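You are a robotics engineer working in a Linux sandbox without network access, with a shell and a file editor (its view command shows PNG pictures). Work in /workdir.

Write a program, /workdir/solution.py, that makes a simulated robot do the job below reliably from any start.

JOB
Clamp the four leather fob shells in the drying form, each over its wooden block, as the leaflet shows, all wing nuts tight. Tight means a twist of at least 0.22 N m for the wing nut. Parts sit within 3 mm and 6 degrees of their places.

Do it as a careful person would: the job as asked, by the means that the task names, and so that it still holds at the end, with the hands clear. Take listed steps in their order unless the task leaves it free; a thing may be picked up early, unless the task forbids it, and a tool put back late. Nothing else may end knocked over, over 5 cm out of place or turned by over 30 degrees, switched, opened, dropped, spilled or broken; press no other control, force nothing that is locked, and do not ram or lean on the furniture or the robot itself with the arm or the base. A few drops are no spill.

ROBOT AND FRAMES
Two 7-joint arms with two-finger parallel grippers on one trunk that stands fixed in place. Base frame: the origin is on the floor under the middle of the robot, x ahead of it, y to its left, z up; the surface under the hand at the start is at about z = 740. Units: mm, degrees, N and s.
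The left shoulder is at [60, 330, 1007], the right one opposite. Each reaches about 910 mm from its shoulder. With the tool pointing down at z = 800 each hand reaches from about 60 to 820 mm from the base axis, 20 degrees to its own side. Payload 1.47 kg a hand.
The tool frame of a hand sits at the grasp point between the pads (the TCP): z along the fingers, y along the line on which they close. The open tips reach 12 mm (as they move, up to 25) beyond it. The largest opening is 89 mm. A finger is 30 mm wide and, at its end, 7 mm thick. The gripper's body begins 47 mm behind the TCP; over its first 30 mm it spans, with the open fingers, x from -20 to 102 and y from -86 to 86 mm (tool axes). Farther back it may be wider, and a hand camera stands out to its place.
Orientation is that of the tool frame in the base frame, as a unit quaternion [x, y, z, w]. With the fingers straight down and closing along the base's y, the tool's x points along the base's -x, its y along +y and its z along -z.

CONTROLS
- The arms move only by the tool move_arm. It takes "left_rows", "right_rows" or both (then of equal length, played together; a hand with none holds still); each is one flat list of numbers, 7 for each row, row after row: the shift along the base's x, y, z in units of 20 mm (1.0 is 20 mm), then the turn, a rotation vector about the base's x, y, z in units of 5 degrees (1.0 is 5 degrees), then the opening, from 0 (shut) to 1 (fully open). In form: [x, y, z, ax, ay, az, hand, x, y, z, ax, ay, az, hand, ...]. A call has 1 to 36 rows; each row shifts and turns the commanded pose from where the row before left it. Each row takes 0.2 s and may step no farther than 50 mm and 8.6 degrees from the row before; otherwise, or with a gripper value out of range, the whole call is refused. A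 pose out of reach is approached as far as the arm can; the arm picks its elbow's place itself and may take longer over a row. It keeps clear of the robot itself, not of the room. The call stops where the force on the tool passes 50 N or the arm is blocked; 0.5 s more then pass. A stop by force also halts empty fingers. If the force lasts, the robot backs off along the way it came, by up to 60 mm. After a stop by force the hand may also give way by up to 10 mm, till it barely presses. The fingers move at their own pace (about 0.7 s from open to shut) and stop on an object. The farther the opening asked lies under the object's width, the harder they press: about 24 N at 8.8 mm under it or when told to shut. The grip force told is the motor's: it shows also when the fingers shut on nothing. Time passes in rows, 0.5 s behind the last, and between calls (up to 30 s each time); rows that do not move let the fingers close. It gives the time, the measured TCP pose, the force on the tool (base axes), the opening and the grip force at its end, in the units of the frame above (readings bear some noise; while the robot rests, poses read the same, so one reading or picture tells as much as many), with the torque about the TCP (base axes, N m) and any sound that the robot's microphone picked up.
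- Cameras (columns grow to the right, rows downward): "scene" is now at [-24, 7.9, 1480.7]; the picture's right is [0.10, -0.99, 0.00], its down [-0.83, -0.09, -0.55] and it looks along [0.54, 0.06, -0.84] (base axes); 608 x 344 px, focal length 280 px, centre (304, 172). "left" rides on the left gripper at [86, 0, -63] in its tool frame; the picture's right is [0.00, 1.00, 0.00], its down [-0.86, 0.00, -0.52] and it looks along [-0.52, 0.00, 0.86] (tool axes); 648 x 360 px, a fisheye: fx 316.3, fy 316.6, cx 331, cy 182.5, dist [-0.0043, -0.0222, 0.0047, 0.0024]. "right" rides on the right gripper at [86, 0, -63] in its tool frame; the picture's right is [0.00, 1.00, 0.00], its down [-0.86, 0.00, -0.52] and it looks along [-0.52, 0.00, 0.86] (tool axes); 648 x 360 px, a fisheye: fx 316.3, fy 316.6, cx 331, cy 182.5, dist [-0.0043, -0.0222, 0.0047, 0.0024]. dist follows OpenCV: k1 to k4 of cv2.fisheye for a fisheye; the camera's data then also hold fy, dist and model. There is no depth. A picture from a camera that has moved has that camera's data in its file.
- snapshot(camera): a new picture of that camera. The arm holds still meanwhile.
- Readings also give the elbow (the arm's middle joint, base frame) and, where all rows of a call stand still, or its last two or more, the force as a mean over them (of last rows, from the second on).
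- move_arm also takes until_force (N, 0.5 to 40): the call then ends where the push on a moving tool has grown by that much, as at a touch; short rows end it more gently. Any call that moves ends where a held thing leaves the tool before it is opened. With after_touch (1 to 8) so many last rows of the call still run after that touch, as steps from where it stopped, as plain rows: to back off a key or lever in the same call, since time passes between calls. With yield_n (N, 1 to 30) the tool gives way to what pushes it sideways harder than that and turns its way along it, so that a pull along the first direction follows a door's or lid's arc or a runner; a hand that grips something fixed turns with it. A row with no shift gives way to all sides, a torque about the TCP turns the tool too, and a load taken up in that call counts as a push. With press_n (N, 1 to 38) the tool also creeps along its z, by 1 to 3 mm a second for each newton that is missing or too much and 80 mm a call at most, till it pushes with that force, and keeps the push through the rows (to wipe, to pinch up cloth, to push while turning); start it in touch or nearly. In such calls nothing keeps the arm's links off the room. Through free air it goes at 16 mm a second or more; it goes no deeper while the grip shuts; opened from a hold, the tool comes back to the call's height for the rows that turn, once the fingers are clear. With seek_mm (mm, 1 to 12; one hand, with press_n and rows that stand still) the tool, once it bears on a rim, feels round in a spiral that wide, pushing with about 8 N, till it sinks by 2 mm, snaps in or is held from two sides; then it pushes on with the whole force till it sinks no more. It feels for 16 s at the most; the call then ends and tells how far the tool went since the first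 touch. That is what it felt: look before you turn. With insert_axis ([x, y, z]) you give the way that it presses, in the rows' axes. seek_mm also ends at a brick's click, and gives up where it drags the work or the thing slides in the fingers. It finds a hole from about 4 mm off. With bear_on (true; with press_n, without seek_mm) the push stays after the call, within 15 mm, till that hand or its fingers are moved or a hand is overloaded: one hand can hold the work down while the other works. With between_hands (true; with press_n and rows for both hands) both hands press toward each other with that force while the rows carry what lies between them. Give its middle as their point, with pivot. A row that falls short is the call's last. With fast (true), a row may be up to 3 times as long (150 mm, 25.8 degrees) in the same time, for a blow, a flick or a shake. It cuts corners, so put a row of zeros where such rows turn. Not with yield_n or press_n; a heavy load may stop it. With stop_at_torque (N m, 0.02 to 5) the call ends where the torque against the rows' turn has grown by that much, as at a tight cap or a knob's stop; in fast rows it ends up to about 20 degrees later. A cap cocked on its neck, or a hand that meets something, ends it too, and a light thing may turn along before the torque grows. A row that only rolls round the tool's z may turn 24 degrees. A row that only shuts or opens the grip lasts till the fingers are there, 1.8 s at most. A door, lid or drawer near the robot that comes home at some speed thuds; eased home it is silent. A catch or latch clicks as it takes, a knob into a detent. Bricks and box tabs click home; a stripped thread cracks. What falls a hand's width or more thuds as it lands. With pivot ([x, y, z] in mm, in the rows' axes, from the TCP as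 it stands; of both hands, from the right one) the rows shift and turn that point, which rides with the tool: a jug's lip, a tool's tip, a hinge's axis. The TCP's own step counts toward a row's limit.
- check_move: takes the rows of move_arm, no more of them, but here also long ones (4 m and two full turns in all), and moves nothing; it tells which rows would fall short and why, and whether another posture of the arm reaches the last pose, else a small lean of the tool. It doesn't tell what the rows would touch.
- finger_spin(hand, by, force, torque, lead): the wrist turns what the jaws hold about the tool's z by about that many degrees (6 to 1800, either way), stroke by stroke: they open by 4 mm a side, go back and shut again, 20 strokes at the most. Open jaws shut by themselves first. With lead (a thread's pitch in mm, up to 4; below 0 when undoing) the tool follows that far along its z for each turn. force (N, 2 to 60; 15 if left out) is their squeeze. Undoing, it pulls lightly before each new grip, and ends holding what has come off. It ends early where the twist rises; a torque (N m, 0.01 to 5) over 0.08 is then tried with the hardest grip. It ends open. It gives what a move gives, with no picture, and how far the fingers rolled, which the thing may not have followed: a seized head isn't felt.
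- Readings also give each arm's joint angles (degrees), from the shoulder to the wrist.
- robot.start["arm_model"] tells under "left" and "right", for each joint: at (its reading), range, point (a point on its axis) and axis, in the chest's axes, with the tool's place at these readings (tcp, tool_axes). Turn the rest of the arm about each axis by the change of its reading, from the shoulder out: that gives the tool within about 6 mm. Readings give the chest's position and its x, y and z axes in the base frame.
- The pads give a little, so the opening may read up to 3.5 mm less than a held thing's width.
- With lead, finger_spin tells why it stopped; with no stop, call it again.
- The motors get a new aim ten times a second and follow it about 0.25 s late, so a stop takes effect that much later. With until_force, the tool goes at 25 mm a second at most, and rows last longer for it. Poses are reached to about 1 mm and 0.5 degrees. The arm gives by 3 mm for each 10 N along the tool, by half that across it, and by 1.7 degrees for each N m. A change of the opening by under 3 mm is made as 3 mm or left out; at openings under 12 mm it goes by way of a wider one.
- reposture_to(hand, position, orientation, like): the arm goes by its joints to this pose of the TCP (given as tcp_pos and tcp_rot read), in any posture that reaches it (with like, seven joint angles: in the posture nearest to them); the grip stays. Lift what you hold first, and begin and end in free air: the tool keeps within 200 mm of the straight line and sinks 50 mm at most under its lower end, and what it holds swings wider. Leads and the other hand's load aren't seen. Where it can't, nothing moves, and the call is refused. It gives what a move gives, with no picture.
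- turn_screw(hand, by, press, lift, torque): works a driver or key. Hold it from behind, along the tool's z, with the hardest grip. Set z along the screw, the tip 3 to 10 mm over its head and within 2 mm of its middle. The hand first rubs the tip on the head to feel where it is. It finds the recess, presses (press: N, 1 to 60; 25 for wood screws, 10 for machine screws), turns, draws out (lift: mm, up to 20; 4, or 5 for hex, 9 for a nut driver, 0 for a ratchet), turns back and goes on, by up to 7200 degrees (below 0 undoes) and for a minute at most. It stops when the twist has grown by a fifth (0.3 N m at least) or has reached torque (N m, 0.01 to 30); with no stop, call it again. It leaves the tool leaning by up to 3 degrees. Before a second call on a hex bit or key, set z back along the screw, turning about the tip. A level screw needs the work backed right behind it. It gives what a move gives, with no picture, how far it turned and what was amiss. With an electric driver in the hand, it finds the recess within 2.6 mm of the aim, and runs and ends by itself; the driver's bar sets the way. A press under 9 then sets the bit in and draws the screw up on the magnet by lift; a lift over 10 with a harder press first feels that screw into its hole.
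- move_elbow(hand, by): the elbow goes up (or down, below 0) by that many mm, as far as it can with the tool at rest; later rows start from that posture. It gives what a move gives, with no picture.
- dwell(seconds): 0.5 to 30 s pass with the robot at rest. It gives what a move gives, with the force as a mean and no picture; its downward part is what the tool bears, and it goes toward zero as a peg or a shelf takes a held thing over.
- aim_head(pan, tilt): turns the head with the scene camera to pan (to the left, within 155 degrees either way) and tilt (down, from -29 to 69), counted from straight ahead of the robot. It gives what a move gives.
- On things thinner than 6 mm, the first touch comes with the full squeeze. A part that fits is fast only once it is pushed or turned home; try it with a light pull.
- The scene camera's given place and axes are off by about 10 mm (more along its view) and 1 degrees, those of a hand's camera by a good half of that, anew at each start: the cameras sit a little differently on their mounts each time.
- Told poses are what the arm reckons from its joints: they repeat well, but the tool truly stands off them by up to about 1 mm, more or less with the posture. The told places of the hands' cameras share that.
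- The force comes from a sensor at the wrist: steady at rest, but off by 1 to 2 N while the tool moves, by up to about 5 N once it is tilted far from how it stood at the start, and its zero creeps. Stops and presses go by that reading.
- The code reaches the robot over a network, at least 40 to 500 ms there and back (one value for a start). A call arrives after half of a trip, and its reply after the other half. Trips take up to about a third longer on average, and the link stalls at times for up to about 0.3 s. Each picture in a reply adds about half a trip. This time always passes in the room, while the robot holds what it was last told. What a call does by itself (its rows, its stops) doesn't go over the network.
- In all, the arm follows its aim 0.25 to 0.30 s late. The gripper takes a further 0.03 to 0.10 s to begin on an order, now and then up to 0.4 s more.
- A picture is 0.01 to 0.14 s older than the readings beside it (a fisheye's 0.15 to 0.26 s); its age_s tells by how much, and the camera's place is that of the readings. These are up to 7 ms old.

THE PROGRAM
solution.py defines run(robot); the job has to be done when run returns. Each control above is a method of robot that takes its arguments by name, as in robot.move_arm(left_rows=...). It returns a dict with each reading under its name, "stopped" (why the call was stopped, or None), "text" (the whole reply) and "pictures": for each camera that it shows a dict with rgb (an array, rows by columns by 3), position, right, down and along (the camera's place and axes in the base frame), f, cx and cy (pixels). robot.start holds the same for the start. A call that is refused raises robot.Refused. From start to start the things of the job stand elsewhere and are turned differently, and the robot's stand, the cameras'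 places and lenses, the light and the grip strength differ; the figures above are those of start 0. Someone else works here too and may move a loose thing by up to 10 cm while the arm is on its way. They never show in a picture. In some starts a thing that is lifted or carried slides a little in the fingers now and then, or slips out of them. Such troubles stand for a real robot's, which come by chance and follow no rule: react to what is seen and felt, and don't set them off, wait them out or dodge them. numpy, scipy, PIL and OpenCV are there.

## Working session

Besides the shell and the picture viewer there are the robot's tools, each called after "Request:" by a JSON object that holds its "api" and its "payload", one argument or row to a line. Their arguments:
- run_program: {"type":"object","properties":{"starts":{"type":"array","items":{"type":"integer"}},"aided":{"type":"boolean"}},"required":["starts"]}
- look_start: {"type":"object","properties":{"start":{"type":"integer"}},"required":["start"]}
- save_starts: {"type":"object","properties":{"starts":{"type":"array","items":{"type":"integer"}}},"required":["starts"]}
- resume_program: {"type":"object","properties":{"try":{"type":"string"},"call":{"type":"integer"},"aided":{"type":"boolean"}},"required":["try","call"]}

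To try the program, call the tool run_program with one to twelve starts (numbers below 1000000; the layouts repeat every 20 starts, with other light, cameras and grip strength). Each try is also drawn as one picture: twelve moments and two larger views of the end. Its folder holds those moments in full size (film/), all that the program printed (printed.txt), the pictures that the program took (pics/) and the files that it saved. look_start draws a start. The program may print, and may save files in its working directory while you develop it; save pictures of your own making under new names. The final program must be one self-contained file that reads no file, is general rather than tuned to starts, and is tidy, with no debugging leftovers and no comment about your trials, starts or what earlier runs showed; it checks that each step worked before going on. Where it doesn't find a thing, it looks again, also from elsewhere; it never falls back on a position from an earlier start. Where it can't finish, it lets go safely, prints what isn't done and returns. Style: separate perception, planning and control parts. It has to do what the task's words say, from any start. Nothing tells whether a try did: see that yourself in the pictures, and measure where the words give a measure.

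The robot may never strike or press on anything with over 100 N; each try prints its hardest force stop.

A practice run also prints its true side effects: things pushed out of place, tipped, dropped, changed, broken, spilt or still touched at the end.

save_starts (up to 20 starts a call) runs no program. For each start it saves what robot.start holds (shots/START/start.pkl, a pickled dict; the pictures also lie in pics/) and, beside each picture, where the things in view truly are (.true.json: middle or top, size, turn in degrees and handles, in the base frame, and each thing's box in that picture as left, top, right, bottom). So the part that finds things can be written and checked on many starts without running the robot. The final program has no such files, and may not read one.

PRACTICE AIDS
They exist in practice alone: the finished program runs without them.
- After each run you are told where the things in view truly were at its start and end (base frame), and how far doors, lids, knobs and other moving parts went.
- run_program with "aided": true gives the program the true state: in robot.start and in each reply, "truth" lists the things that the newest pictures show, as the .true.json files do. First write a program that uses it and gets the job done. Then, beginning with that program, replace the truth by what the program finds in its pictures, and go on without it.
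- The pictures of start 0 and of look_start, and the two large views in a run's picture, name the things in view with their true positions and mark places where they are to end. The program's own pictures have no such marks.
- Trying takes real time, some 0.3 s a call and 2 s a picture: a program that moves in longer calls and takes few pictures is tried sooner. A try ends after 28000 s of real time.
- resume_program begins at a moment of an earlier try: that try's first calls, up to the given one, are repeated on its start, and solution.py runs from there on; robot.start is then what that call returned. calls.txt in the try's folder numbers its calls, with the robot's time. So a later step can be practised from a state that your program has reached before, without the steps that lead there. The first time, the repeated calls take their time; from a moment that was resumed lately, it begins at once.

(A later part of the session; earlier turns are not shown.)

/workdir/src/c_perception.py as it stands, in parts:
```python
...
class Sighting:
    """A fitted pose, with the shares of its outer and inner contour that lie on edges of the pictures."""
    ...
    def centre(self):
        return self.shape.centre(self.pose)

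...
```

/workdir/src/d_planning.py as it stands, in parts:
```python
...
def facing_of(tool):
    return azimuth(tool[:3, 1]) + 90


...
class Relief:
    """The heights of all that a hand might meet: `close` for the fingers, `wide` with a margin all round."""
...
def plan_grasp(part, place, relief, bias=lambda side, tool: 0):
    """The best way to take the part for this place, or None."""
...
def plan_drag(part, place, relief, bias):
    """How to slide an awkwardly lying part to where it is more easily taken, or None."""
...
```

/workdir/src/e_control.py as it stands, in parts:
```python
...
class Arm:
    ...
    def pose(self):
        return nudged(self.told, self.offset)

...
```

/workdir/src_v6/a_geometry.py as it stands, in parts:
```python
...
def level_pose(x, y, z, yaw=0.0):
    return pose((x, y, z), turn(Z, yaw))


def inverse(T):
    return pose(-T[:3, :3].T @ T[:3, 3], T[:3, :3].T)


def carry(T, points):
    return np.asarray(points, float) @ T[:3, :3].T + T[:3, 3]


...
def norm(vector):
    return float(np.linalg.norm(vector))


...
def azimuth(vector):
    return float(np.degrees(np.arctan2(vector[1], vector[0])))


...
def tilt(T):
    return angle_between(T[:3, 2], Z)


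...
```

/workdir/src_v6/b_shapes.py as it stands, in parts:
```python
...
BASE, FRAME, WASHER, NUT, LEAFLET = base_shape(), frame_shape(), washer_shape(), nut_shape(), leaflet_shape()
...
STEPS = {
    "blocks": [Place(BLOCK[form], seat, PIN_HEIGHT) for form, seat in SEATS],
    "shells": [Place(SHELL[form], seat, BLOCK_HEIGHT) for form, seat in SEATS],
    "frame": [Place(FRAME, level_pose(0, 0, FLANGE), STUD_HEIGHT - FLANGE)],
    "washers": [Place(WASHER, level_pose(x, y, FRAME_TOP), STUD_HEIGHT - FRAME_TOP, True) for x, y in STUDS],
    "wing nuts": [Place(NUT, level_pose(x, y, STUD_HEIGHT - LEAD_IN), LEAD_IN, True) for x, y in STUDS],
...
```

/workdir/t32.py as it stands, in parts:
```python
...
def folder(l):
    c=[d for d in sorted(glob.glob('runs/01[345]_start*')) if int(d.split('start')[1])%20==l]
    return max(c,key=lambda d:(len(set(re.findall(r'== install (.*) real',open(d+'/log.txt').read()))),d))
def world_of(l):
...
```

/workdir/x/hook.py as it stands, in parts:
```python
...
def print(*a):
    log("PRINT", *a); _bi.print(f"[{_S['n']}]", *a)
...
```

```bash
cd /workdir; sed -n 331,700p src/f_job.py
```

```text
        way = plan_grasp(part, place, relief, bias)
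        cramped = np.inf if way is None or len(failed) >= 3 else way.cramped + 10 * len(failed)
        if cramped > 25:
            drag = plan_drag(part, place, relief, self.effort)
            way = drag if drag and drag.cramped < cramped - 12 else way
        if way is None:
            self.world.forget(part)
            raise Setback(f"the {part.shape.name} is out of reach")
        return way

    def examine(self, part, place):
        """See the part from two close viewpoints. Gives what is truly there, or None."""
        world, way = self.world, self.choose_way(part, place)
        arm, relief = self.use(way.side), Relief(world)
        facing = facing_of(way.tool) + 70 * self.doubts_about(part)
        hover = viewpoint(arm.side, relief, part.centre, 140 + 0.8 * part.shape.radius, facing)
        world.forget(part)
        if hover is None:
            return None
        world.loose.append(part)
        arm.opening, views = FULL_GAP, []
        for tool in (side_step(arm.side, relief, hover[1]), hover[1]):
            self.travel(tool, within=15)
            views.append(arm.look())
        seen = identify(part, views, self.stud_covers(part.shape))
        for other in world.loose:
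            faint_neighbour = other.merit < 0.6 and apart(other.pose, part.pose) < 45
            if other is part or overlap(other, seen or part) or faint_neighbour:
                world.forget(other)
        if seen is None:
            self.doubts.append(part.centre)
            self.survey(part.centre, [part.shape], distance=260)
            return None
        world.note([seen])
        for view in views:
            world.map_ground(view)
        return seen if seen in world.loose else None

    def take(self, part, grasp):
        arm, tool, hold = self.use(grasp.side), grasp.tool, grasp.hold
        self.failed_grasps.append(tool)
        arm.opening = grasp.opening
        self.travel(run_up(tool, grasp.opening, hold.depth + 6, Relief(self.world, without=part)))
        if arm.feel(tool, 5):
            if norm(difference(tool, arm.pose)[:3]) > 8:
                raise Setback("something is under the fingers")
            arm.rise(0.5 + max(fingertip(hold.width) - fingertip(arm.gap), 0))
        shortfall = carry(inverse(arm.pose), tool[:3, 3]) * (1, 0, 1)
        arm.grip(hold.width)
        self.failed_grasps.pop()
        self.world.vacate(part)
        arm.hold = Hold(part.shape, shifted(hold.grip, shortfall), arm.gap, part.pose)
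        arm.rise(25)

    def drag(self, part, drag):
        arm, world = self.use(drag.side), self.world
        arm.opening = 0
        self.travel(run_up(drag.tool, 0, 8, Relief(world, without=part)))
        self.failed_grasps = [T for T in self.failed_grasps if apart(T, drag.tool) > 40]
        if arm.feel(shifted(drag.tool, -8 * Z), 2) and arm.pose[2, 3] < drag.tool[2, 3] + 6:
            arm.wipe(drag.shift, 4)
            world.vacate(part)
            world.note([part.moved(drag.shift)])
        arm.rise(30)

    def check_hold(self):
        """See how the part now sits between the fingers."""
        arm = self.arm
        view = arm.look()
        seen = fit_held(arm.hold.shape, arm.hold.grip, view)
        if seen.quality < 0.4:
            raise Setback(f"the {seen.shape.name} does not sit well in the fingers")
        arm.hold.grip = seen.pose
        return view

    def put_down(self, place):
        """Set the held part aside."""
        arm, world = self.arm, self.world
        shape = arm.hold.shape
        goal = plan_put_down(arm.side, arm.pose, arm.hold, place, Relief(world))
        if goal is None:
            raise Setback(f"there is no room to put the {shape.name} down")
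        self.travel(shifted(goal, 14 * Z))
        arm.feel(shifted(goal, -3 * Z), 3)
        landing = settled(shape, arm.pose @ arm.hold.grip, world.table)
        self.let_go()
        world.note([Sighting(shape, landing, 1.0, 1.0, 1.0)])

    def let_go(self):
        arm = self.arm
        arm.open(min(max(arm.gap + 11, arm.opening), FULL_GAP))
        arm.rise(45)

    def insert(self, place):
        arm, world = self.arm, self.world
        for tries_left in (2, 1, 0):
            local, home = self.line_up(place)
            grip = arm.hold.grip
            if self.lower(place, home):
                break
            arm.rise(place.entry + 10)
            if not tries_left or angle_between(grip[:3, 2], arm.hold.grip[:3, 2]) > 12:
                raise Setback(f"the {place.shape.name} does not go into its place")
            self.locate_form()
        self.let_go()
        world.fitted[place] = local
        view = arm.look()
        self.track_form(view)
        if not self.confirm(place, view):
            self.locate_form()

    def line_up(self, place):
        """Bring the held part just over its place. Gives that place in the base's frame and in the robot's."""
        arm, world = self.arm, self.world
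        for _ in range(5):
            placing = plan_placing(arm.side, arm.hold, place, Relief(world), self.effort)
            if placing is None:
                raise Setback(f"the {place.shape.name} cannot be fitted as it is held")
            local = placing[1]
            offset = stand_off(place, arm.hold.tool_for(world.base @ local))
            self.travel(arm.hold.tool_for(shifted(world.base @ local, offset)))
            view = self.check_hold()
            if not self.track_form(view):
                self.locate_form()
                continue
            home = world.base @ local
            if place.shape is WASHER and self.has_washer(home, view):
                world.fitted[place] = local
                raise Setback("the stud has its washer already")
            if place.on_stud:
                home = shifted(home, find_stud(home, world.base[2, 3], view, self.held_covers()))
            miss = difference(shifted(home, offset), arm.pose @ arm.hold.grip)
            if norm(miss[:3]) < 6 and norm(miss[3:]) < 6:
                self.travel(arm.hold.tool_for(shifted(home, Z * (place.entry + 5))), within=0.7)
                return local, home
        raise Setback(f"the {place.shape.name} could not be lined up")

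    def has_washer(self, home, view):
        covers = self.held_covers() + self.stud_covers(WASHER)
        seen = fit_in_place(WASHER, home, view, covers)
        return seen.merit > 0.6 and norm(seen.pose[:3, 3] - home[:3, 3]) < 3 and looks_right(seen, view, covers)

    def lower(self, place, home):
        """Let the held part down along its guide, feeling for the way in. Tells whether it went in."""
        arm, grip = self.arm, self.arm.hold.grip

        def height():
            return max((arm.pose @ held)[2, 3] for held in (grip, arm.hold.grip)) - home[2, 3]

        for _ in range(3):
            arm.feel(shifted(arm.pose, -Z * (height() + 2)), 2.5)
            touched_at = height()
            if touched_at > 1.5:
                arm.bear_down(4 if place.shape is WASHER else 6)
            if height() > place.entry - 2:
                arm.bear_down(6, seek_mm=3)
            if height() < 3 or height() > touched_at - 2:
                break
        self.check_hold()
        falls_home_from = place.entry - WASHER_THICKNESS if place.shape is WASHER else min(place.entry / 2, 6) + 0.3
        return height() < falls_home_from and apart(arm.pose @ arm.hold.grip, home) < 8

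    def home_of(self, seen, place):
        """The pose in the base's frame that the part has if it sits in the place, or None."""
        local = inverse(self.world.base) @ seen.pose
        lowest = WASHER_TOP if place.shape is NUT else place.pose[2, 3]
        home = place.shape.twin_nearest(place.pose, local)
        turned = 0 if place.on_stud else angle_between(local[:3, 0], home[:3, 0])
        at_height_of_place = lowest - 2.5 < local[2, 3] < home[2, 3] + 2.5
        if at_height_of_place and apart(local, home) < 2.5 and max(turned, tilt(local)) < 5.5:
            return local if place.shape is NUT else home
        return None

    def confirm(self, place, view):
        """Check a fitted part in a view. One that is amiss counts as loose again."""
        world = self.world
        seen = fit_in_place(place.shape, world.base @ world.fitted.pop(place), view, self.stud_covers(place.shape))
        home = self.home_of(seen, place) if seen.merit > 0.45 else None
        if home is None:
            seen.quality = seen.detail = 1.0
            world.note([seen])
        else:
            world.fitted[place] = home
        return home is not None

    def recover(self, place):
        """Empty the hand, and see where the form and the part have got to."""
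        at_form = apart(self.arm.pose, self.world.base) < 200
        part_known = self.empty_hand(place) or place in self.world.fitted
        where = self.arm.pose[:3, 3]
        if at_form:
            with contextlib.suppress(Setback):
                self.locate_form()
        if not part_known:
            self.survey(where, [place.shape], distance=260)

    def empty_hand(self, place):
        """Set what is held aside, or else on what is under the hand. Tells whether a part was set aside."""
        arm = self.arm
        for _ in range(2):
            with contextlib.suppress(Setback):
                if arm.hold:
                    arm.rise(25)
                    self.put_down(place)
                    return True
        with contextlib.suppress(Setback):
            if arm.hold:
                arm.feel(shifted(arm.pose, Z * (self.world.table - arm.pose[2, 3])), 3)
        with contextlib.suppress(Setback):
            self.let_go()
        return False

    def tighten(self):
        """Tighten the wing nuts crosswise, round after round, until none of them gives any more."""
        for place in NUT_PLACES:
            self.persist(self.screw, place)
        for _ in range(8):
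            if max([self.persist(self.wring, place) for place in NUT_PLACES]) < 18:
                return
        raise Impasse("the wing nuts keep giving")

    def persist(self, step, place):
        for _ in range(4):
            try:
                return step(place)
            except Setback as setback:
                print(f"Trying again, as {setback}.")
                self.recover(place)
        raise Impasse("a wing nut could not be tightened")

    @contextlib.contextmanager
    def fingers_round_nut(self, place, grip):
        """Lower the open fingers round a wing nut, and lift them afterwards. Gives the facing at which turns end."""
        plan = plan_strokes(place, Relief(self.world), self.effort)
        if plan is None:
            raise Impasse("a stud is out of reach")
        _, side, last = plan
        arm, tool = self.use(side), self.nut_grasp(place, grip, last)
        arm.opening = WING_SPAN + 14
        self.travel(shifted(tool, 14 * Z))
        try:
            if arm.feel(tool, 5):
                raise Setback("something is under the fingers")
            yield last
        finally:
            self.let_go()

    def nut_grasp(self, place, grip, last):
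        """The hand on the wings, with up to half a turn to go till it faces `last`."""
        nut = self.world.base @ self.world.fitted[place]
        facing = last + 15 + (azimuth(nut[:3, 0]) + grip.facing - last - 15) % 180
        return turning_pose(np.r_[nut[:2, 3], self.world.base[2, 3]], facing, grip)

    def grip_nut(self, place, grip, last):
        """Close the fingers on the wings. Gives the angle that the hand has left to turn."""
        arm, tool = self.arm, self.nut_grasp(place, grip, last)
        arm.roll(twist_of(arm.side, tool) - twist_of(arm.side, arm.pose))
        arm.follow([tool])
        arm.grip(grip.width)
        return (facing_of(arm.pose) - last - 10) % 360 + 10

    def screw(self, place, down_to=None):
        """Turn a wing nut by its wings' tips, half a turn at a time, until it is snug or down to that height."""
        world, snug = self.world, False
        with self.fingers_round_nut(place, BY_TIPS) as last:
            for stroke in range(18):
                if stroke % 3 == 0 or snug:
                    self.sight_nut(place)
                height = world.fitted[place][2, 3]
                to_go = (height - down_to) / THREAD_PITCH * 360 if down_to else 360
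                if to_go < 40 or (snug and height < WASHER_TOP + 2.5):
                    return
                angle = min(self.grip_nut(place, BY_TIPS, last), to_go)
                start = facing_of(self.arm.pose)
                snug = self.arm.roll(-angle, FASTEST_ROLL if down_to else 9, THREAD_PITCH * angle / 360,
                                     stop_at_torque=SNUG)
                turned = (start - facing_of(self.arm.pose) + 10) % 360 - 10
                world.fitted[place] = world.fitted[place] @ level_pose(0, 0, -THREAD_PITCH * turned / 360, -turned)
                self.arm.open(WING_SPAN + 14)
            raise Setback("a wing nut does not run down its thread")

    def wring(self, place):
        """Turn a wing nut by its wings' flats, in small steps, until it withstands the full twist. Gives the angle."""
        world, turned = self.world, 0.0
        self.tight.discard(place)
        with self.fingers_round_nut(place, BY_FLATS) as last:
            arm = self.arm
            if not self.track_form(arm.look()):
                raise Setback("the form is not where it was")
            idle_torque = arm.torque[2]
            while turned < 500:
                left = self.grip_nut(place, BY_FLATS, last)
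                twist, stiffness = arm.torque[2] - idle_torque, GRIP_STIFFNESS
                while left > 0:
                    step, before = float(np.clip((TIGHT - twist) / stiffness, 2, 20)), twist
                    twist = arm.strain(-step) - idle_torque
                    left, turned = left - step, turned + step
                    stiffness = max((twist - before) / step, NUT_STIFFNESS)
                    yaw = facing_of(arm.pose) + twist / GRIP_STIFFNESS - azimuth(world.base[:3, 0])
                    world.fitted[place] = level_pose(*world.fitted[place][:3, 3], yaw)
                    if twist >= TIGHT:
                        self.tight.add(place)
                        return turned
                arm.open(WING_SPAN + 14)
            raise Setback("a wing nut does not get tight")

    def sight_nut(self, place):
        """See how far the nut between the open fingers has come."""
        world, view = self.world, self.arm.look()
        if not self.track_form(view):
            raise Setback("the form is not where it was")
        guess = world.base @ world.fitted[place]
        seen = fit_on_stud(guess, view)
        local = inverse(world.base) @ seen.pose
        if seen.quality > 0.5 and apart(local, place.pose) < 4:
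            world.fitted[place] = level_pose(*local[:3, 3], azimuth(local[:3, 0]))
        elif world.fitted[place][2, 3] > THREADED:
            del world.fitted[place]
            world.note([Sighting(NUT, guess, 1.0, 1.0, 1.0)])
            raise Setback("a wing nut is not seen on its stud")

    def withdraw(self):
        """Take the hands clear, and say what is not done."""
        if self.arm and self.arm.hold:
            self.empty_hand(next(place for place in PLACES if place.shape is self.arm.hold.shape))
        try:
            if self.arm:
                self.park()
        except Setback as trouble:
            print(f"The hands may not be clear, as {trouble}.")
        for name, places in STEPS.items():
            missing = sum(place not in self.world.fitted for place in places)
            if missing:
                print(f"Not done: {missing} of {len(places)} {name} not fitted.")
        if len(self.tight) < len(STUDS):
            print(f"Not done: {len(STUDS) - len(self.tight)} of {len(STUDS)} wing nuts not tightened.")


def run(robot):
    job = Job(robot)
    try:
        job.do()
        print("The shells are clamped and all wing nuts are tight.")
    except (Setback, Impasse) as trouble:
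        print(f"Stopping, as {trouble}.")
    finally:
        job.withdraw()
```

```bash
cd /workdir; cat lib.py; echo ------; cat t32.py; echo ------; cat t58.py; echo -----; cat t59.py; echo; nproc
```

```text
import pickle,json,glob,os,sys,time
for f in sorted(glob.glob('/workdir/src/[a-f]_*.py')): exec(compile(open(f).read(),f,'exec'))
def loadp(f):
    d=pickle.load(open(f,'rb')); return list(d['pictures'].values())[0]
def save(n,im): cv2.imwrite('/workdir/v/'+n+'.png',np.ascontiguousarray(im[...,::-1]) if im.ndim==3 else im)
def draw(view,items,sc=1.5,mask=False,im=None):
    im=np.clip(view.rgb,0,255).astype(np.uint8) if im is None else im
    im=cv2.resize((255*(im/255.)**.8).astype(np.uint8),None,fx=sc,fy=sc,interpolation=cv2.INTER_CUBIC)
    if mask:
        m=cv2.resize(view.hidden(),None,fx=sc,fy=sc)>.5; im[cv2.Canny(m.astype(np.uint8)*255,50,100)>0]=(255,0,0)
    for sh,T in items:
        P,n,K=contour(sh,T,view); uv=view.project(carry(T,P))
        for u in uv:
            x,y=np.round((u+.5)*sc-.5).astype(int)
            if 0<=x<im.shape[1] and 0<=y<im.shape[0]: im[y:y+1+(sc>2),x:x+1+(sc>2)]=(0,255,255)
    return im
np.set_printoptions(precision=2,suppress=True,linewidth=200)
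def truth_of(s):
    T={}
    for f in glob.glob(f'/workdir/shots/{s}/pics/*.true.json'):
        d=json.load(open(f))
        for t in (d if isinstance(d,list) else d['things']): T[(t['name'],tuple(t['centre']))]=t
    return list(T.values())
def load_view(f,optics):
    d=pickle.load(open(f,'rb')); p=list(d['pictures'].values())[0]
    if 'correction' in d and np.abs(d['correction']-np.eye(4)).max()>0: optics.correction=d['correction']
    return View(p,optics,d.get('gap'))
def views_of(s,side,names):
    o=Optics(); return [load_view(f'/workdir/runs/009_start{s}/{side}_{n}.pkl',o) for n in names]
_optics={}
def run_view(run,n):
    """View for snapshot call n of a run folder, with the optics' mat colour learnt from the earlier pictures."""
    d=f'/workdir/runs/{run}'
    looks=sorted(int(os.path.basename(f)[4:-3]) for f in glob.glob(d+'/look*.pk'))
    pics=sorted(f for f in glob.glob(d+'/pics/*.png') if 'scene' not in f and '/000_' not in f)
    def pic(f):
        p=json.load(open(f[:-4]+'.json')); p['rgb']=cv2.imread(f)[...,::-1].copy(); return p
    f=pics[looks.index(n)]; side=f.split('_')[-1][:-4]
    if (run,side) not in _optics:
        o=_optics[run,side]=Optics()
        for g in [g for g in pics if side in os.path.basename(g)][:14]: View(pic(g),o)
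    o=copy.copy(_optics[run,side]); o.mat_samples=list(o.mat_samples)
    m=pickle.load(open(f'{d}/look{n}.pk','rb')); o.correction=m['correction']
    v=View(pic(f),o,m['gap']); v.meta=m; v.raw=pic(f)['rgb']; return v
def crop(view,items,centre,half=55,sc=4):
    u=view.project(np.array(centre,float)); im=draw(view,items,sc,im=getattr(view,'raw',None))
    im=cv2.copyMakeBorder(im,half*sc,half*sc,half*sc,half*sc,cv2.BORDER_CONSTANT)
    x,y=np.clip(np.round(u*sc).astype(int),0,np.array(view.size)*sc); return im[y:y+2*half*sc,x:x+2*half*sc]
def grid(ims,cols):
    ims=list(ims)+[np.zeros_like(ims[0])]*(-len(ims)%cols)
    return np.vstack([np.hstack(ims[i:i+cols]) for i in range(0,len(ims),cols)])
------
"""Offline planning over all layouts, from the logs of earlier runs."""
from lib import *
import re
from multiprocessing import Pool
SH={s.name:s for s in SMALL_PARTS+[FRAME]}
def nums(t): return [float(x) for x in t.split()]
def folder(l):
    c=[d for d in sorted(glob.glob('runs/01[345]_start*')) if int(d.split('start')[1])%20==l]
    return max(c,key=lambda d:(len(set(re.findall(r'== install (.*) real',open(d+'/log.txt').read()))),d))
def world_of(l):
    d=folder(l); txt=open(d+'/log.txt').read(); w=World()
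    f=sorted(glob.glob(d+'/pics/*scene.png'))[1]; p=json.load(open(f[:-4]+'.json')); p['rgb']=cv2.imread(f)[...,::-1].copy()
    v=View(p,Optics()); w.fence_in(table_corners(v,w.grid,740))
    m=re.search(r'form True \[[^]]*\] \[([^]]*)\] yaw (\S+)',txt); w.base=level_pose(*nums(m[1])[:2],756,float(m[2]))
    count={}; want={'frame':1,'washer':4,'wing nut':4}
    for blk in txt.split('== install')[1:]:
        m=re.search(r'identify .*? -> (.*?) c\[([^]]*)\] yaw (\S+) tilt (\S+)',blk)
        if not m: continue
        sh=SH[m[1]]; c=np.array(nums(m[2])); R=turn(Z,float(m[3]))@turn(X,float(m[4])); T=pose(0,R); T=shifted(T,c-sh.centre(T))
        s=Sighting(sh,T,1,1,1)
        if not any(overlap(s,o) for o in w.loose) and count.get(m[1],0)<want.get(m[1],2): w.loose.append(s); count[m[1]]=count.get(m[1],0)+1
    w.leaflet=find_large(LEAFLET,v,w.base[:3,3]+(250,0,-16),350,w.things()[:1],yaws=(-40,41),spread=(25,25,3,.1,1,6)).pose
    w.map_ground(v)
    if hasattr(w,'parking'): w.parking={sd:parking(sd,Relief(w)) for sd in SIDES}
    return w
def sim(s):
    res=[]
    cur='left'; w=world_of(s); pull=plan_pull(w); w.base=shifted(w.base,-X*pull); rel=Relief(w)
    res.append(f'layout {s} parts {len(w.loose)} pull {pull} spots {[len(rel.free_spots(r)) for r in (41,50,64)]} park {[parking(sd,rel)[:2,3].round().tolist() for sd in SIDES]}')
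    for name,places in STEPS.items():
        out=[]
        for pl in places:
            c=[p for p in w.loose if p.shape is pl.shape]
            if not c: continue
            part=min(c,key=lambda p:apart(p.pose,w.base)); o=''
            for k in range(4):
                rel=Relief(w,part); g=plan_grasp(part,pl,rel,lambda sd,T:4*(sd!=cur)); cur=g.side if g else cur
                if g is None: o+=' NONE%s'%part.centre; w.forget(part); break
                o+=g.side[0]+str(g.detours)
                w.vacate(part)
                if g.detours==0:
                    c,L=plan_placing(g.side,g.hold,pl,rel); o+='(%.0f)'%g.cost; w.fitted[pl]=L; break
                goal=plan_put_down(g.side,g.tool,g.hold,pl,rel)
                if goal is None: o+='NOPUT'; break
                part=Sighting(part.shape,settled(part.shape,goal@g.hold.grip,740),1,1,1); w.loose.append(part)
            out.append(o)
        res.append(' '.join(out))
    rel=Relief(w); res.append(str([(lambda p:p and p[1][0]+str(round(p[0])))(plan_strokes(pl,rel)) for pl in STEPS['wing nuts']]))
    return res[0]+'\n      '+' | '.join(res[1:])
if __name__=='__main__':
    cv2.setNumThreads(1)
    with Pool(os.cpu_count()) as p:
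        for r in p.imap(sim,[int(a) for a in sys.argv[1:]] or range(20)): print(r,flush=True)
------
from t32 import *
# awkward spots: how often is there a firm or a rough grasp for parts dropped round the form?
rng=np.random.default_rng(0)
import collections
res=collections.Counter(); bad=[]
for l in (9,2,5,14):
    w=world_of(l); w.leaflet=level_pose(*w.leaflet[:2,3],740,azimuth(w.leaflet[:3,0])); w.base=shifted(w.base,-X*plan_pull(w)); w.loose=[]; w.ground[:]=np.where(w.ground>0,0,0)
    for k in range(60):
        sh=[NUT,WASHER,BLOCK['oval'],SHELL['square']][k%4]; sides=sh.usual_sides+sh.other_sides
        while True:
            p=carry(w.base,(rng.uniform(-200,200),rng.uniform(-150,170),0)); T=sh.resting(turn(Z,rng.uniform(0,360))@swing(sides[rng.integers(len(sides))],-Z),740,p)
            q=carry(inverse(w.base)@T,sh.points); ql=carry(inverse(w.leaflet)@T,sh.points)
            if not np.any((np.abs(q[:,0])<130)&(np.abs(q[:,1])<75)) and not np.any((ql[:,0]>0)&(np.abs(ql[:,1])<212)): break
        part=Sighting(sh,T,1,1,1); rel=Relief(w); pl=w.open_places(sh)[0]
        g=plan_grasp(part,pl,rel); cr=np.inf if g is None else g.cramped; kind='firm' if cr<=25 else 'cramped' if g else 'none'
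        if cr>25:
            r=plan_rough_grasp(part,rel)
            if r and r.cramped<cr-20: kind+='->rough'
        res[sh.name,kind]+=1
        if kind in('none','cramped'): bad.append((l,sh.name,kind,round(min(cr,999)),q.mean(0)[:2].round(),round(ql[:,0].max()),round(tilt(T)),p[:2].round()))
for k in sorted(res): print(k,res[k])
for b in bad: print(b)
-----
from lib import *
run='021_start1052'
def stats(s,view,covers=()):
    shape, mask = s.shape, np.zeros(view.size[::-1], np.uint8)
    for body in shape.bodies: fill_hull(mask, view.project(carry(s.pose, body)), 1)
    shown = view.hidden(covers) < 0.5
    inside = shown & (cv2.erode(mask, round_kernel(3)) > 0)
    around = shown & (cv2.dilate(mask, round_kernel(15)) > cv2.dilate(mask, round_kernel(7)))
    return np.median(view.tones[inside],axis=0),np.median(view.tones[around],axis=0),looks_right(s,view,covers)
ims=[]
for ns,c,cc in (((261,263),(461.8,-334.9,748.6),(462,-340,754)),((268,270),(529.8,-340.4,745.2),(526,-340,754))):
    vs=[run_view(run,n) for n in ns]
    part=Sighting(WASHER,pose(np.array(c)-(0,0,2)),.9,.9,1)
    cov=[(FITTINGS,vs[0].meta['base'])]
    s=fit(WASHER,part.pose,vs,LOOSE,(10,6,4,2,2),cov); print('from guess',s.centre,tilt(s.pose),s.merit)
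    s2=fit(WASHER,pose(cc),vs,LOOSE,(4,2,2),cov); print('from truth',s2.centre,tilt(s2.pose),s2.merit,s2.quality,s2.detail,[stats(s2,v) for v in vs], vs[0].optics.mat_colour)
    r=identify(part,vs,cov); print(r and (r.shape.name,r.centre,r.merit))
    ims+=[crop(v,[(WASHER,s2.pose)],cc,50,3) for v in vs]
save('a',grid(ims,4))

2
```

```bash
cd /workdir; time python3 t32.py 2>&1 | tail -50; ls runs | tail -15
```

```text
layout 0 parts 17 pull 0 spots [88, 80, 63] park [[398.0, 421.0], [377.0, -478.0]]
      l0(1) l0(2) l0(4) l0(3) | l0(1) l0(3) l0(16) l0(5) | l0(1) | r0(5) r0(2) r0(6) r0(7) | r1r0(0) r0(3) r1r0(1) r0(1) | ['r0', 'r0', 'l0', 'l0']
layout 1 parts 17 pull 0 spots [87, 65, 50] park [[398.0, 421.0], [377.0, -478.0]]
      l0(4) l0(3) l0(4) l0(2) | l0(1) l0(2) l0(7) l0(7) | r0(9) | r0(2) r0(5) r0(7) r0(7) | r0(2) r1r0(1) r1r0(2) r0(0) | ['r2', 'l0', 'l1', 'l0']
layout 2 parts 17 pull 0 spots [98, 76, 44] park [[377.0, 478.0], [409.0, -361.0]]
      l0(4) l0(9) l0(5) l0(20) | l0(2) l0(5) l0(17) l0(1) | l0(3) | r0(6) r0(4) r0(7) r0(7) | r0(3) r3r1r0(1) r1r0(1) r0(0) | ['r0', 'r0', 'l0', 'l0']
layout 3 parts 16 pull 0 spots [106, 78, 59] park [[377.0, 478.0], [409.0, -361.0]]
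      l0(5) l0(1) l0(0) l0(4) | l0(0) l0(2) l0(15) l0(2) | l0(2) | r0(4) r0(5) r0(2) r0(17) | r0(1) r0(6) r1r0(0) | ['r0', 'l0', 'l0', 'l0']
layout 4 parts 17 pull 0 spots [111, 89, 67] park [[377.0, 478.0], [409.0, -361.0]]
      l0(6) l0(2) l0(0) l0(0) | l0(0) l0(1) l0(2) l0(1) | l0(1) | r0(7) l0(9) l0(0) l0(14) | r0(8) r0(30) r1r0(0) r1l0(6) | ['r3', 'l0', 'r0', 'l0']
layout 5 parts 8 pull 30 spots [104, 77, 58] park [[398.0, 421.0], [377.0, -478.0]]
      l0(1) r0(22) l0(16) l0(4) | l0(1) l0(21) l0(12) l0(1) |  |  |  | ['r0', 'l0', 'r0', 'l6']
layout 6 parts 17 pull 0 spots [107, 88, 64] park [[377.0, 478.0], [409.0, -361.0]]
      l0(2) l0(2) l0(7) l0(4) | l0(1) l0(1) l0(8) l0(5) | l0(3) | r0(5) r0(2) r0(5) r0(16) | l1l0(0) r0(6) r0(3) r1r0(14) | ['l0', 'r0', 'l0', 'l0']
layout 7 parts 17 pull 0 spots [99, 86, 58] park [[377.0, 478.0], [398.0, -421.0]]
      l0(7) l0(1) l0(9) l0(15) | l0(0) l0(1) l0(2) l0(3) | l0(1) | r0(4) r0(7) r0(2) l0(18) | r0(4) r0(8) r1r0(1) r1r0(16) | ['r0', 'l0', 'l0', 'l0']
layout 8 parts 17 pull 0 spots [90, 82, 67] park [[377.0, 478.0], [409.0, -361.0]]
      l0(2) l0(1) l0(3) l0(5) | l0(0) l0(0) l0(2) l0(2) | l0(2) | r0(4) r0(15) r0(2) r0(18) | r1r0(0) r1r0(15) r0(1) r0(42) | ['r0', 'l0', 'l0', 'l0']
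layout 9 parts 17 pull 0 spots [98, 79, 50] park [[377.0, 478.0], [409.0, -361.0]]
      l0(1) l0(2) l0(19) l0(8) | l0(1) l0(7) l0(9) l0(5) | l0(2) | r0(4) r0(2) r0(4) r0(17) | l1l0(3) r0(6) r0(3) r1r0(15) | ['r0', 'l0', 'l0', 'l0']
layout 10 parts 17 pull 0 spots [112, 98, 69] park [[398.0, 421.0], [377.0, -478.0]]
      r0(8) r0(10) r0(0) l0(8) | l0(1) l0(16) l0(3) l0(2) | l0(1) | r0(4) r0(1) r0(3) r0(10) | r0(1) r1r0(1) r0(2) r3r1r0(6) | ['r0', 'r0', 'r0', 'l0']
layout 11 parts 17 pull 0 spots [105, 80, 55] park [[377.0, 478.0], [398.0, -421.0]]
      l0(8) l0(3) l0(1) l0(19) | l0(2) l0(1) l0(3) l0(6) | l0(5) | l0(1) l0(1) r0(10) r0(8) | l1l0(1) r0(4) r0(2) r0(4) | ['l0', 'r0', 'l0', 'l0']
layout 12 parts 17 pull 0 spots [90, 74, 58] park [[409.0, 361.0], [377.0, -478.0]]
      l0(24) l0(5) l0(4) l0(1) | l0(1) l0(6) l0(4) l0(1) | l0(0) | r0(5) r0(2) r0(5) r0(6) | r1r0(1) r1r0(1) r0(0) r0(0) | ['r0', 'r0', 'r1', 'l0']
layout 13 parts 17 pull 0 spots [101, 78, 48] park [[377.0, 478.0], [398.0, -421.0]]
      l0(7) l0(7) l0(3) l0(4) | l0(2) l0(2) l0(18) l0(8) | r0(4) | r0(2) r0(4) r0(7) r0(9) | r0(3) r0(4) r3r1r0(0) r1r0(2) | ['l0', 'r0', 'l0', 'l0']
layout 14 parts 17 pull 0 spots [78, 64, 40] park [[377.0, 478.0], [409.0, -361.0]]
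      l0(0) l0(1) l0(1) l0(3) | l0(0) l0(1) l0(18) l0(3) | l0(1) | r0(5) l0(11) l0(0) l0(15) | r0(6) r0(28) r1r0(0) r1l0(5) | ['r1', 'l0', 'l0', 'l0']
layout 15 parts 17 pull 0 spots [101, 77, 51] park [[398.0, 421.0], [377.0, -478.0]]
      l0(4) l0(5) l0(4) l0(4) | l0(1) l0(0) l0(5) l0(5) | l0(0) | r0(5) r0(2) r0(4) r0(7) | r1r0(0) r0(3) r0(0) r3r1r0(2) | ['r0', 'r0', 'l0', 'l0']
layout 16 parts 17 pull 0 spots [112, 88, 68] park [[377.0, 478.0], [409.0, -361.0]]
      l0(1) l0(1) l0(4) l0(4) | l0(1) l0(0) l0(2) l0(4) | l0(3) | r0(5) r0(2) r0(5) r0(16) | r1r0(1) r0(2) r0(3) r1r0(15) | ['r0', 'l0', 'l0', 'l0']
layout 17 parts 17 pull 0 spots [81, 72, 50] park [[377.0, 478.0], [409.0, -361.0]]
      l0(5) l0(2) l0(4) l0(4) | l0(1) l0(0) l0(4) l0(4) | l0(3) | r0(5) r0(2) r0(5) r0(17) | r1r0(0) r0(2)  NONE[192.6 174.2 747.6] r1r0(15) | ['l0', 'l0', 'l0', 'l0']
layout 18 parts 17 pull 0 spots [103, 81, 72] park [[377.0, 478.0], [377.0, -478.0]]
      r0(8) r0(3) l0(6) l0(2) | l0(1) l0(7) l0(10) l0(5) | l0(1) | r0(5) r0(2) r0(5) r0(8) |  NONE[ 631.8 -187.7  748.4] r0(1) r0(3) r1r0(2) | ['r0', 'r0', 'l0', 'l0']
layout 19 parts 17 pull 0 spots [120, 108, 77] park [[377.0, 478.0], [398.0, -421.0]]
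      l0(4) l0(4) l0(1) l0(4) | l0(0) l0(0) l0(9) l0(3) | l0(1) | r0(4) r0(8) r0(2) r0(18) | l1l0(4) r0(12) r0(2) r1r0(16) | ['r0', 'l0', 'r0', 'l0']
017_start150
017_start151
017_start154
021_start1005
021_start1014
021_start1017
021_start1019
021_start1034
021_start1052
021_start1053
021_start141
021_start142
021_start143
021_start149
021_start205
real	0m22.084s
user	0m40.738s
sys	0m0.746s
```

```bash
cd /workdir; cat > t64.py <<'EOF'
from t32 import *
def show(name,w,part,pl):
    rel=Relief(w,part); t=time.time()
    g=plan_grasp(part,pl,rel); t1=time.time()
    d=plan_drag(part,pl,rel,lambda s,T:0); t2=time.time()
    print(name,'grasp',g and (g.side,round(g.cost),round(g.cramped),g.detours),'%.1fs'%(t1-t),'drag',d and (d.side,d.tool[:3,3],round(facing_of(d.tool)),round(180-tilt(d.tool)),d.shift,round(d.cramped)),'%.1fs'%(t2-t1))
    return g,d
if __name__=='__main__':
    for l,c in ((18,(631.8,-187.7)),(17,(192.6,174.2))):
        w=world_of(l); part=min(w.loose,key=lambda s:norm(s.centre[:2]-c)); print(folder(l),part.centre,tilt(part.pose),azimuth(part.pose[:3,0]),'leaflet',w.leaflet[:3,3],azimuth(w.leaflet[:3,0]),tilt(w.leaflet), carry(inverse(w.leaflet),part.centre))
        w.leaflet=level_pose(*w.leaflet[:2,3],740,azimuth(w.leaflet[:3,0]))
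        show(f'layout {l}',w,part,STEPS['wing nuts'][0])
    # washer at base edge
    w=world_of(9); w.leaflet=level_pose(*w.leaflet[:2,3],740,azimuth(w.leaflet[:3,0])); w.base=level_pose(543,69,756,-84)
    w.loose=[s for s in w.loose if s.shape in (NUT,)]
    for n in ('blocks','shells','frame'):
        for p in STEPS[n]: w.fitted[p]=p.pose
    w.ground[:]=0
    part=Sighting(WASHER,level_pose(466,-30,740),1,1,1); w.loose.append(part); print(carry(inverse(w.base),part.centre))
    show('149',w,part,STEPS['washers'][0])
    w=world_of(14); w.leaflet=level_pose(*w.leaflet[:2,3],740,azimuth(w.leaflet[:3,0])); w.base=level_pose(612,92,756,-91)
    w.loose=[s for s in w.loose if s.shape in (NUT,)]
    for n in ('blocks','shells','frame'):
        for p in STEPS[n]: w.fitted[p]=p.pose
    part=Sighting(WASHER,level_pose(577,93,769),1,1,1); w.loose.append(part); print(carry(inverse(w.base),part.centre))
    show('1014',w,part,STEPS['washers'][0])
EOF
python3 t64.py; ls -d runs/*start*18 runs/*start*38 runs/*start*58 2>/dev/null
```

```text
runs/015_start118 [ 631.8 -187.7  748.4] 92.5999999999948 -77.10000000000001 leaflet [669.41  45.1  737.18] 2.600205048544036 0.2062099541334936 [ -48.09 -230.86   11.33]
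layout 18 grasp None 0.0s drag ('right', array([ 631.8 , -187.7 ,  781.57]), 75, 0, array([-43.47, -11.65,   0.  ]), 0) 0.3s
runs/015_start117 [192.6 174.2 747.6] 21.800000000286534 179.3 leaflet [696.07  67.74 726.02] 8.842872320052997 1.6059598622167832 [-481.54  182.62    7.48]
layout 17 grasp None 0.0s drag ('left', array([189.86, 176.94, 785.82]), -45, 20, array([45.,  0.,  0.]), 3) 0.3s
[ 90.41 -86.96 -14.  ]
149 grasp ('right', 98, 78, 0) 0.0s drag ('left', array([462.1 , -30.  , 771.37]), 0, 20, array([-14.14, -14.14,   0.  ]), 1) 1.9s
[ -0.39 -35.04  15.  ]
1014 grasp ('right', 18, 17, 0) 0.0s drag ('left', array([576.97,  93.  , 797.4 ]), 0, 0, array([-30.91,  -8.28,   0.  ]), 3) 2.2s
runs/015_start118
```

```bash
cd /workdir; python3 t59.py; cat t62.py | head -60
```

```text
from guess [ 461.26 -336.82  748.82] 10.291393507931767 0.36704840263409
from truth [ 461.61 -339.76  755.22] 1.395580444022888 0.7460574532548376 0.819534253424894 0.7758580563808299 [(array([4.57, 0.5 , 0.62], dtype=float32), array([4.65, 0.41, 0.28], dtype=float32), np.True_), (array([4.56, 0.5 , 0.62], dtype=float32), array([4.72, 0.41, 0.24], dtype=float32), np.True_)] [-0.16  0.31]
('washer', array([ 461.6 , -339.78,  755.2 ]), np.float64(0.751891368919486))
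from guess [ 524.7  -340.69  738.34] 9.893805967903544 0.3202393650378947
from truth [ 525.27 -339.3   755.36] 1.163515236278258 0.7555354798226596 0.7756028740270545 0.9353167875068533 [(array([5.61, 0.3 , 0.38], dtype=float32), array([5.14, 0.35, 0.09], dtype=float32), np.True_), (array([4.6 , 0.49, 0.62], dtype=float32), array([4.86, 0.4 , 0.2 ], dtype=float32), np.True_)] [-0.16  0.31]
('washer', array([ 525.28, -339.3 ,  755.37]), np.float64(0.7777662164851779))
from lib import *
import re
from multiprocessing import Pool
def one(run):
    out=[]; looks=sorted(int(os.path.basename(f)[4:-3]) for f in glob.glob(f'runs/{run}/look*.pk'))
    for l in open(f'runs/{run}/log.txt'):
        m=re.match(r'\[(\d+) \d+\] identify washer c\[([^]]*)\] yaw (\S+) tilt (\S+).*-> washer c\[([^]]*)\] yaw (\S+) tilt (\S+)',l)
        if not m: continue
        n=int(m[1]); c=np.array(m[5].split(),float); ns=looks[looks.index(n)-1:looks.index(n)+1]
        try: vs=[run_view(run,k) for k in ns]
        except Exception: continue
        if float(m[7])>30:
            s=max((fit(WASHER,T,vs,LOOSE,(4,2,2)) for T in search(WASHER,WASHER.other_sides,vs[-1],(*c[:2],742),15,count=4)),key=lambda s:s.merit,default=None)
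            if s is None: continue
        else: s=fit(WASHER,pose(c-(0,0,2)),vs,LOOSE,(4,2,2))
        for v in vs:
            mask=np.zeros(v.size[::-1],np.uint8); fill_hull(mask,v.project(carry(s.pose,WASHER.points)),1); shown=v.hidden()<.5
            ins=shown&(cv2.erode(mask,round_kernel(3))>0); ring=shown&(cv2.dilate(mask,round_kernel(31))>cv2.dilate(mask,round_kernel(9)))
            t=v.tones[...,1:].copy(); t[...,1]=np.minimum(t[...,1],BRASS[1]); col=np.linalg.norm(t-BRASS,axis=2)<.3
            gl=blur(v.raw.astype(np.float32),.7).max(2)>245
            out.append((run,n,float(m[7]),s.merit,*np.median(v.tones[ins][:,1:],axis=0),col[ins].mean(),(col|v.glare)[ins].mean(),(col|gl)[ins].mean(),col[ring].mean(),(col&~gl)[ring].mean()))
    return out
if __name__=='__main__':
    cv2.setNumThreads(1)
    with Pool(2) as p: R=sum(p.map(one,[os.path.basename(d) for d in sorted(glob.glob('runs/021_*')+glob.glob('runs/017_*'))]),[])
    pickle.dump(R,open('t62.pk','wb'))
    A=np.array([r[2:] for r in R]); cloth=np.array([r[0].endswith('1052') and r[1]>307 for r in R])
    for name,k in (('real',~cloth&(A[:,1]>.5)),('cloth',cloth)):
        print(name,k.sum(),'tilt merit rg gb in in+glareG in+glareMax ring ring-glare'); print(np.quantile(A[k],[0,.02,.1,.5,.9,.98,1],axis=0))
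    for r in R:
        if not(r[0].endswith('1052') and r[1]>307) and r[3]>.5 and (r[8]<.55 or r[9]>.12): print(r[0],r[1],np.array(r[2:]))
```

```bash
cd /workdir; grep -n "identify wing nut" -A22 runs/015_start118/log.txt | head -60 | cut -c1-260
```

```text
571:[302 626] identify wing nut c[ 632.9 -187.6  744.9] yaw -76.4 tilt 90.2 q0.92 d0.80 v1.00 -> wing nut c[ 631.8 -187.7  748.4] yaw -77.1 tilt 92.6 q0.80 d0.80 v1.00  TRUE brass washer [585.0, -110.0, 771.0] yaw 118.0 tilt 0
572-[302 626] grasp left [ 624.1 -189.5  769.3] tw -124 ln 30 w 38.1/54 cost 220.5 det 3
573-[302 626] == take real 1447
574-[303 631]    . move_arm l 10  [527.2 -94.4 820.9] tw -34.5 ln 0.3 gap 53.9 F [0.0, 1.2, 0.4] T [-0.19, -0.01, 0.01] q [ 35  40  10  84  -8  56 -30] el [ 243  192 1197] sw 21 
575-[304 634]    . move_arm l 10  [ 527.3 -107.2  821.2] tw -109.3 ln 0.1 gap 53.9 F [0.1, 1.2, 0.3] T [-0.2, 0.0, 0.02] q [ 26  45  24  80 -20  59 -98] el [ 267  207 1182] sw 52 
576-[305 638]    . move_arm l 10  [ 614.6 -191.3  785.6] tw -123.9 ln 29.9 gap 53.9 F [0.1, 1.3, 0.1] T [-0.17, 0.01, -0.09] q [ 45  66  10  51 -44  56 -96] el [ 258  120 1079] sw 25 
577-[305 638] miss [-0.3 -0.2  1.5 -0.  -0.1  0.1]
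578-[306 641]    . move_arm l 7 {'until_force': 5} [ 624.7 -189.5  769.8] tw -124.5 ln 29.9 gap 53.9 F [0.2, 1.2, 0.1] T [-0.15, 0.03, -0.08] q [ 45  70  10  47 -44  56 -97] el [ 262  118 1061] sw 23 
579-[307 643]    . move_arm l 1  [ 624.6 -189.4  769.7] tw -124.5 ln 29.9 gap 38.1 F [0.3, 1.3, 0.1] T [-0.16, 0.04, -0.08] q [ 45  70  10  47 -44  56 -97] el [ 262  118 1061] sw 23 
580-[308 645]    . move_arm l 3  [ 624.3 -189.3  795. ] tw -124.5 ln 29.9 gap 38.1 F [0.2, 1.2, -0.2] T [-0.15, 0.03, -0.08] q [ 44  67  10  48 -43  57 -98] el [ 260  120 1075] sw 23 
581-[308 645] == put_down wing nut [108.  45.] real 1466
582-[309 648]    . move_arm l 11  [ 399.9 -131.5  783.5] tw -100.5 ln 0.3 gap 38.1 F [0.0, 1.2, -0.1] T [-0.19, -0.01, 0.01] q [ 32  36  24 102 -20  46 -88] el [ 227  199 1216] sw 57 
583-[310 650]    . move_elbo l 0 {'hand': 'left', 'by': 150} [ 400.2 -131.9  784.4] tw -100.5 ln 0.2 gap 38.1 F [0.0, 1.4, 0.0] T [-0.22, -0.01, 0.01] q [ 42  34  13 103 -10  45 -94] el [ 204  182 1222] sw 28 
584-[311 652]    . move_arm l 6 {'until_force': 3} [ 400.2 -131.9  769.8] tw -100.5 ln 0.3 gap 38.1 F [-0.1, 1.5, 0.2] T [-0.22, -0.04, 0.01] q [ 42  35  13 103 -11  43 -94] el [ 209  179 1216] sw 30 stopped in row 6 (left hand): the force on the tool changed 
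585-[312 654]    . move_arm l 1  [ 400.2 -132.   769.8] tw -100.5 ln 0.3 gap 48.8 F [0.1, 1.5, -0.2] T [-0.24, 0.0, 0.01] q [ 42  35  13 103 -11  43 -94] el [ 209  179 1216] sw 30 
586-[313 656]    . move_arm l 5  [ 400.  -131.5  814.8] tw -100.5 ln 0.3 gap 48.8 F [0.1, 1.3, 0.1] T [-0.2, -0.01, 0.01] q [ 41  31  14 102  -9  48 -94] el [ 197  193 1233] sw 29 
587-[313 656] == examine wing nut [108.  45.] real 1481
588-[313 656] grasp left [ 404.  -130.3  765. ] tw 79 ln 0 w 38.1/54 cost 62.1 det 1
589-[314 659]    . move_arm l 12  [ 412.  -169.3  815.7] tw -5.3 ln 0.2 gap 88.9 F [-0.2, 1.5, 0.0] T [-0.24, -0.05, 0.01] q [58 37 -4 91  3 52 -7] el [ 178  148 1211] sw -9 
590-[315 663]    . move_arm l 12  [ 422.8 -203.8  816.7] tw 81.9 ln 0.2 gap 88.9 F [0.0, 1.4, 0.0] T [-0.22, -0.01, 0.01] q [ 69  45 -18  79  15  58  74] el [ 164  110 1179] sw -38 
591-[315 663] miss [ 0.9 -0.1  1.2 -0.1 -0.1 -0.4]
592-[316 663]    . snapshot left
593-[317 665]    . move_arm l 3  [ 391.  -136.3  817.9] tw 80.2 ln 0.1 gap 88.9 F [0.1, 1.2, 0.0] T [-0.19, 0.0, 0.01] q [ 73  31 -21 102  14  49  71] el [ 134  150 1232] sw -44 
--
595:[318 665] identify wing nut c[ 396.  -134.1  748.5] yaw -64.4 tilt 90.0 q1.00 d1.00 v1.00 -> wing nut c[ 396.8 -133.8  748.3] yaw -63.2 tilt 123.1 q0.78 d0.80 v1.00  TRUE brass washer [495.0, -113.0, 771.0] yaw 115.0 tilt 0
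596-[318 665] grasp left [ 405.4 -129.5  765.2] tw 80 ln 0 w 38.1/54 cost 120.1 det 2
597-[318 665] == take real 1494
598-[319 669]    . move_arm l 2  [ 405.6 -129.3  791.3] tw 80.1 ln 0.1 gap 53.9 F [0.1, 1.3, 0.1] T [-0.21, -0.01, 0.01] q [ 71  34 -21 102  16  46  70] el [ 144  141 1221] sw -47 
599-[320 672]    . move_arm l 9 {'until_force': 5} [ 406.4 -130.5  765.2] tw 79.8 ln 0.1 gap 53.9 F [-0.1, 1.2, 0.2] T [-0.19, -0.03, 0.01] q [ 70  38 -19 102  17  43  69] el [ 150  131 1209] sw -48 
600-[321 674]    . move_arm l 1  [ 406.3 -130.6  765.6] tw 79.7 ln 0.1 gap 38.1 F [-0.2, 1.2, 0.5] T [-0.2, -0.04, 0.01] q [ 70  37 -19 102  17  43  69] el [ 150  131 1210] sw -48 
601-[322 675]    . move_arm l 3  [ 406.1 -130.7  790.2] tw 79.7 ln 0.1 gap 38.1 F [0.1, 1.1, -0.2] T [-0.17, -0.01, 0.01] q [ 71  35 -20 102  16  46  70] el [ 146  140 1220] sw -45 
602-[322 675] == put_down wing nut [108.  45.] real 1504
603-[323 679]    . move_arm l 8  [ 395.5 -134.8  782.9] tw 80.3 ln 33.0 gap 38.1 F [0.1, 1.3, -0.1] T [-0.16, 0.02, -0.08] q [ 98  43 -39 105 -11  42 101] el [  60   98 1193] sw -88 
604-[324 680]    . move_elbo l 0 {'hand': 'left', 'by': 150} [ 395.4 -135.7  782.8] tw 80.4 ln 33.0 gap 38.1 F [0.0, 1.2, -0.2] T [-0.14, -0.01, -0.08] q [ 87  39 -27 104 -24  44 110] el [  94  111 1206] sw -51 
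605-[325 682]    . move_arm l 6 {'until_force': 3} [ 395.5 -134.7  769.3] tw 80.3 ln 33.0 gap 38.1 F [-0.5, 1.2, 0.1] T [-0.14, -0.07, -0.09] q [ 87  40 -27 104 -24  43 111] el [  95  106 1200] sw -53 stopped in row 6 (left hand): the force on the tool changed
606-[326 684]    . move_arm l 1  [ 395.5 -134.7  769.3] tw 80.3 ln 33.0 gap 48.8 F [-0.2, 1.1, 0.1] T [-0.13, -0.04, -0.08] q [ 87  40 -27 104 -24  43 111] el [  95  106 1200] sw -53 
607-[327 686]    . move_arm l 5  [ 395.6 -134.3  814.2] tw 80.3 ln 33.0 gap 48.8 F [-0.1, 1.2, -0.1] T [-0.14, -0.03, -0.09] q [ 88  35 -27 104 -25  47 108] el [  92  125 1220] sw -48 
608-[327 686] == examine wing nut [108.  45.] real 1518
609-[327 686] grasp left [ 404.  -129.9  765. ] tw 79 ln 0 w 38.1/54 cost 60.1 det 1
610-[328 688]    . move_arm l 6  [ 423.8 -205.   818. ] tw 81.2 ln 0.3 gap 88.9 F [0.0, 1.3, 0.2] T [-0.2, -0.01, 0.01] q [61 44 -8 78  6 58 78] el [ 183  123 1182] sw -15 
611-[329 688]    . snapshot left
612-[330 690]    . move_arm l 3  [ 390.8 -135.6  818.2] tw 80.0 ln 0.3 gap 88.9 F [-0.1, 1.1, 0.0] T [-0.17, -0.03, 0.01] q [ 62  30  -8 103   5  48  76] el [ 155  166 1237] sw -17 
613-[331 690]    . snapshot left
614:[331 690] identify wing nut c[ 396.  -133.7  748.5] yaw -64.6 tilt 90.0 q1.00 d1.00 v1.00 -> wing nut c[ 395.8 -131.8  748.8] yaw -64.9 tilt 89.2 q0.79 d0.80 v1.00  TRUE brass washer [495.0, -113.0, 771.0] yaw 115.0 tilt 0
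615-[331 690] grasp left [ 403.9 -128.   765.1] tw 78 ln 0 w 37.6/54 cost 60.1 det 1
616-[331 690] == take real 1526
617-[332 694]    . move_arm l 4  [ 404.1 -128.1  787.1] tw 78.0 ln 0.2 gap 53.9 F [-0.1, 1.3, 0.1] T [-0.2, -0.03, 0.0] q [ 60  33  -8 103   6  45  74] el [ 167  157 1224] sw -18 
618-[333 697]    . move_arm l 8 {'until_force': 5} [ 403.9 -128.4  764.3] tw 78.1 ln 0.2 gap 53.9 F [-0.3, 1.3, 0.3] T [-0.2, -0.07, 0.01] q [ 60  36  -8 103   6  42  74] el [ 172  149 1215] sw -19 
619-[334 699]    . move_arm l 1  [ 404.  -128.5  764.7] tw 78.1 ln 0.2 gap 37.2 F [-0.3, 1.2, 0.4] T [-0.19, -0.07, 0.01] q [ 60  36  -8 103   6  42  74] el [ 172  149 1215] sw -19 
620-[335 701]    . move_arm l 3  [ 403.9 -127.8  789.6] tw 78.0 ln 0.2 gap 37.2 F [-0.2, 1.3, 0.0] T [-0.2, -0.05, 0.0] q [ 60  33  -8 103   6  45  74] el [ 167  158 1225] sw -18 
621-[335 701] == put_down wing nut [108.  45.] real 1536
622-[336 705]    . move_arm l 12  [390.6 -98.9 782.4] tw 100.9 ln 61.1 gap 37.2 F [-0.1, 1.2, -0.1] T [-0.08, -0.01, -0.1] q [ 95  59 -33  84 -25  77 130] el [  63   55 1122] sw -80 
623-[337 707]    . move_elbo l 0 {'hand': 'left', 'by': 150} [390.5 -99.3 782.3] tw 100.9 ln 61.1 gap 37.2 F [0.0, 1.2, 0.0] T [-0.09, 0.0, -0.09] q [ 85  55 -18  82 -37  82 137] el [ 100   64 1135] sw -42 
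624-[338 709]    . move_arm l 6 {'until_force': 3} [390.4 -99.6 769.1] tw 101.0 ln 61.1 gap 37.2 F [0.0, 0.9, 0.2] T [-0.05, -0.04, -0.09] q [ 85  56 -18  82 -36  82 137] el [ 101   61 1127] sw -42 stopped in row 6 (left hand): the force on the tool changed by
625-[339 711]    . move_arm l 1  [390.3 -99.5 769.1] tw 101.0 ln 61.1 gap 48.8 F [-0.2, 1.0, 0.0] T [-0.05, -0.03, -0.09] q [ 85  56 -18  82 -36  82 137] el [ 101   61 1127] sw -42 
626-[340 713]    . move_arm l 5  [389.9 -98.8 814.1] tw 100.9 ln 61.1 gap 48.8 F [0.2, 1.0, -0.1] T [-0.04, -0.01, -0.06] q [ 86  51 -18  84 -37  84 135] el [  97   73 1153] sw -42 
627-[340 713] == examine wing nut [108.  45.] real 1552
628-[340 713] grasp left [396.4 -92.6 772.5] tw 85 ln 0 w 38.0/54 cost 3.6 det 0
629-[341 716]    . move_arm l 9  [ 433.5 -159.   821. ] tw 85.7 ln 0.2 gap 88.9 F [-0.3, 1.4, 0.1] T [-0.22, -0.06, 0.01] q [50 37  3 90 -2 53 87] el [ 198  161 1210] sw 7 
630-[342 716]    . snapshot left
```

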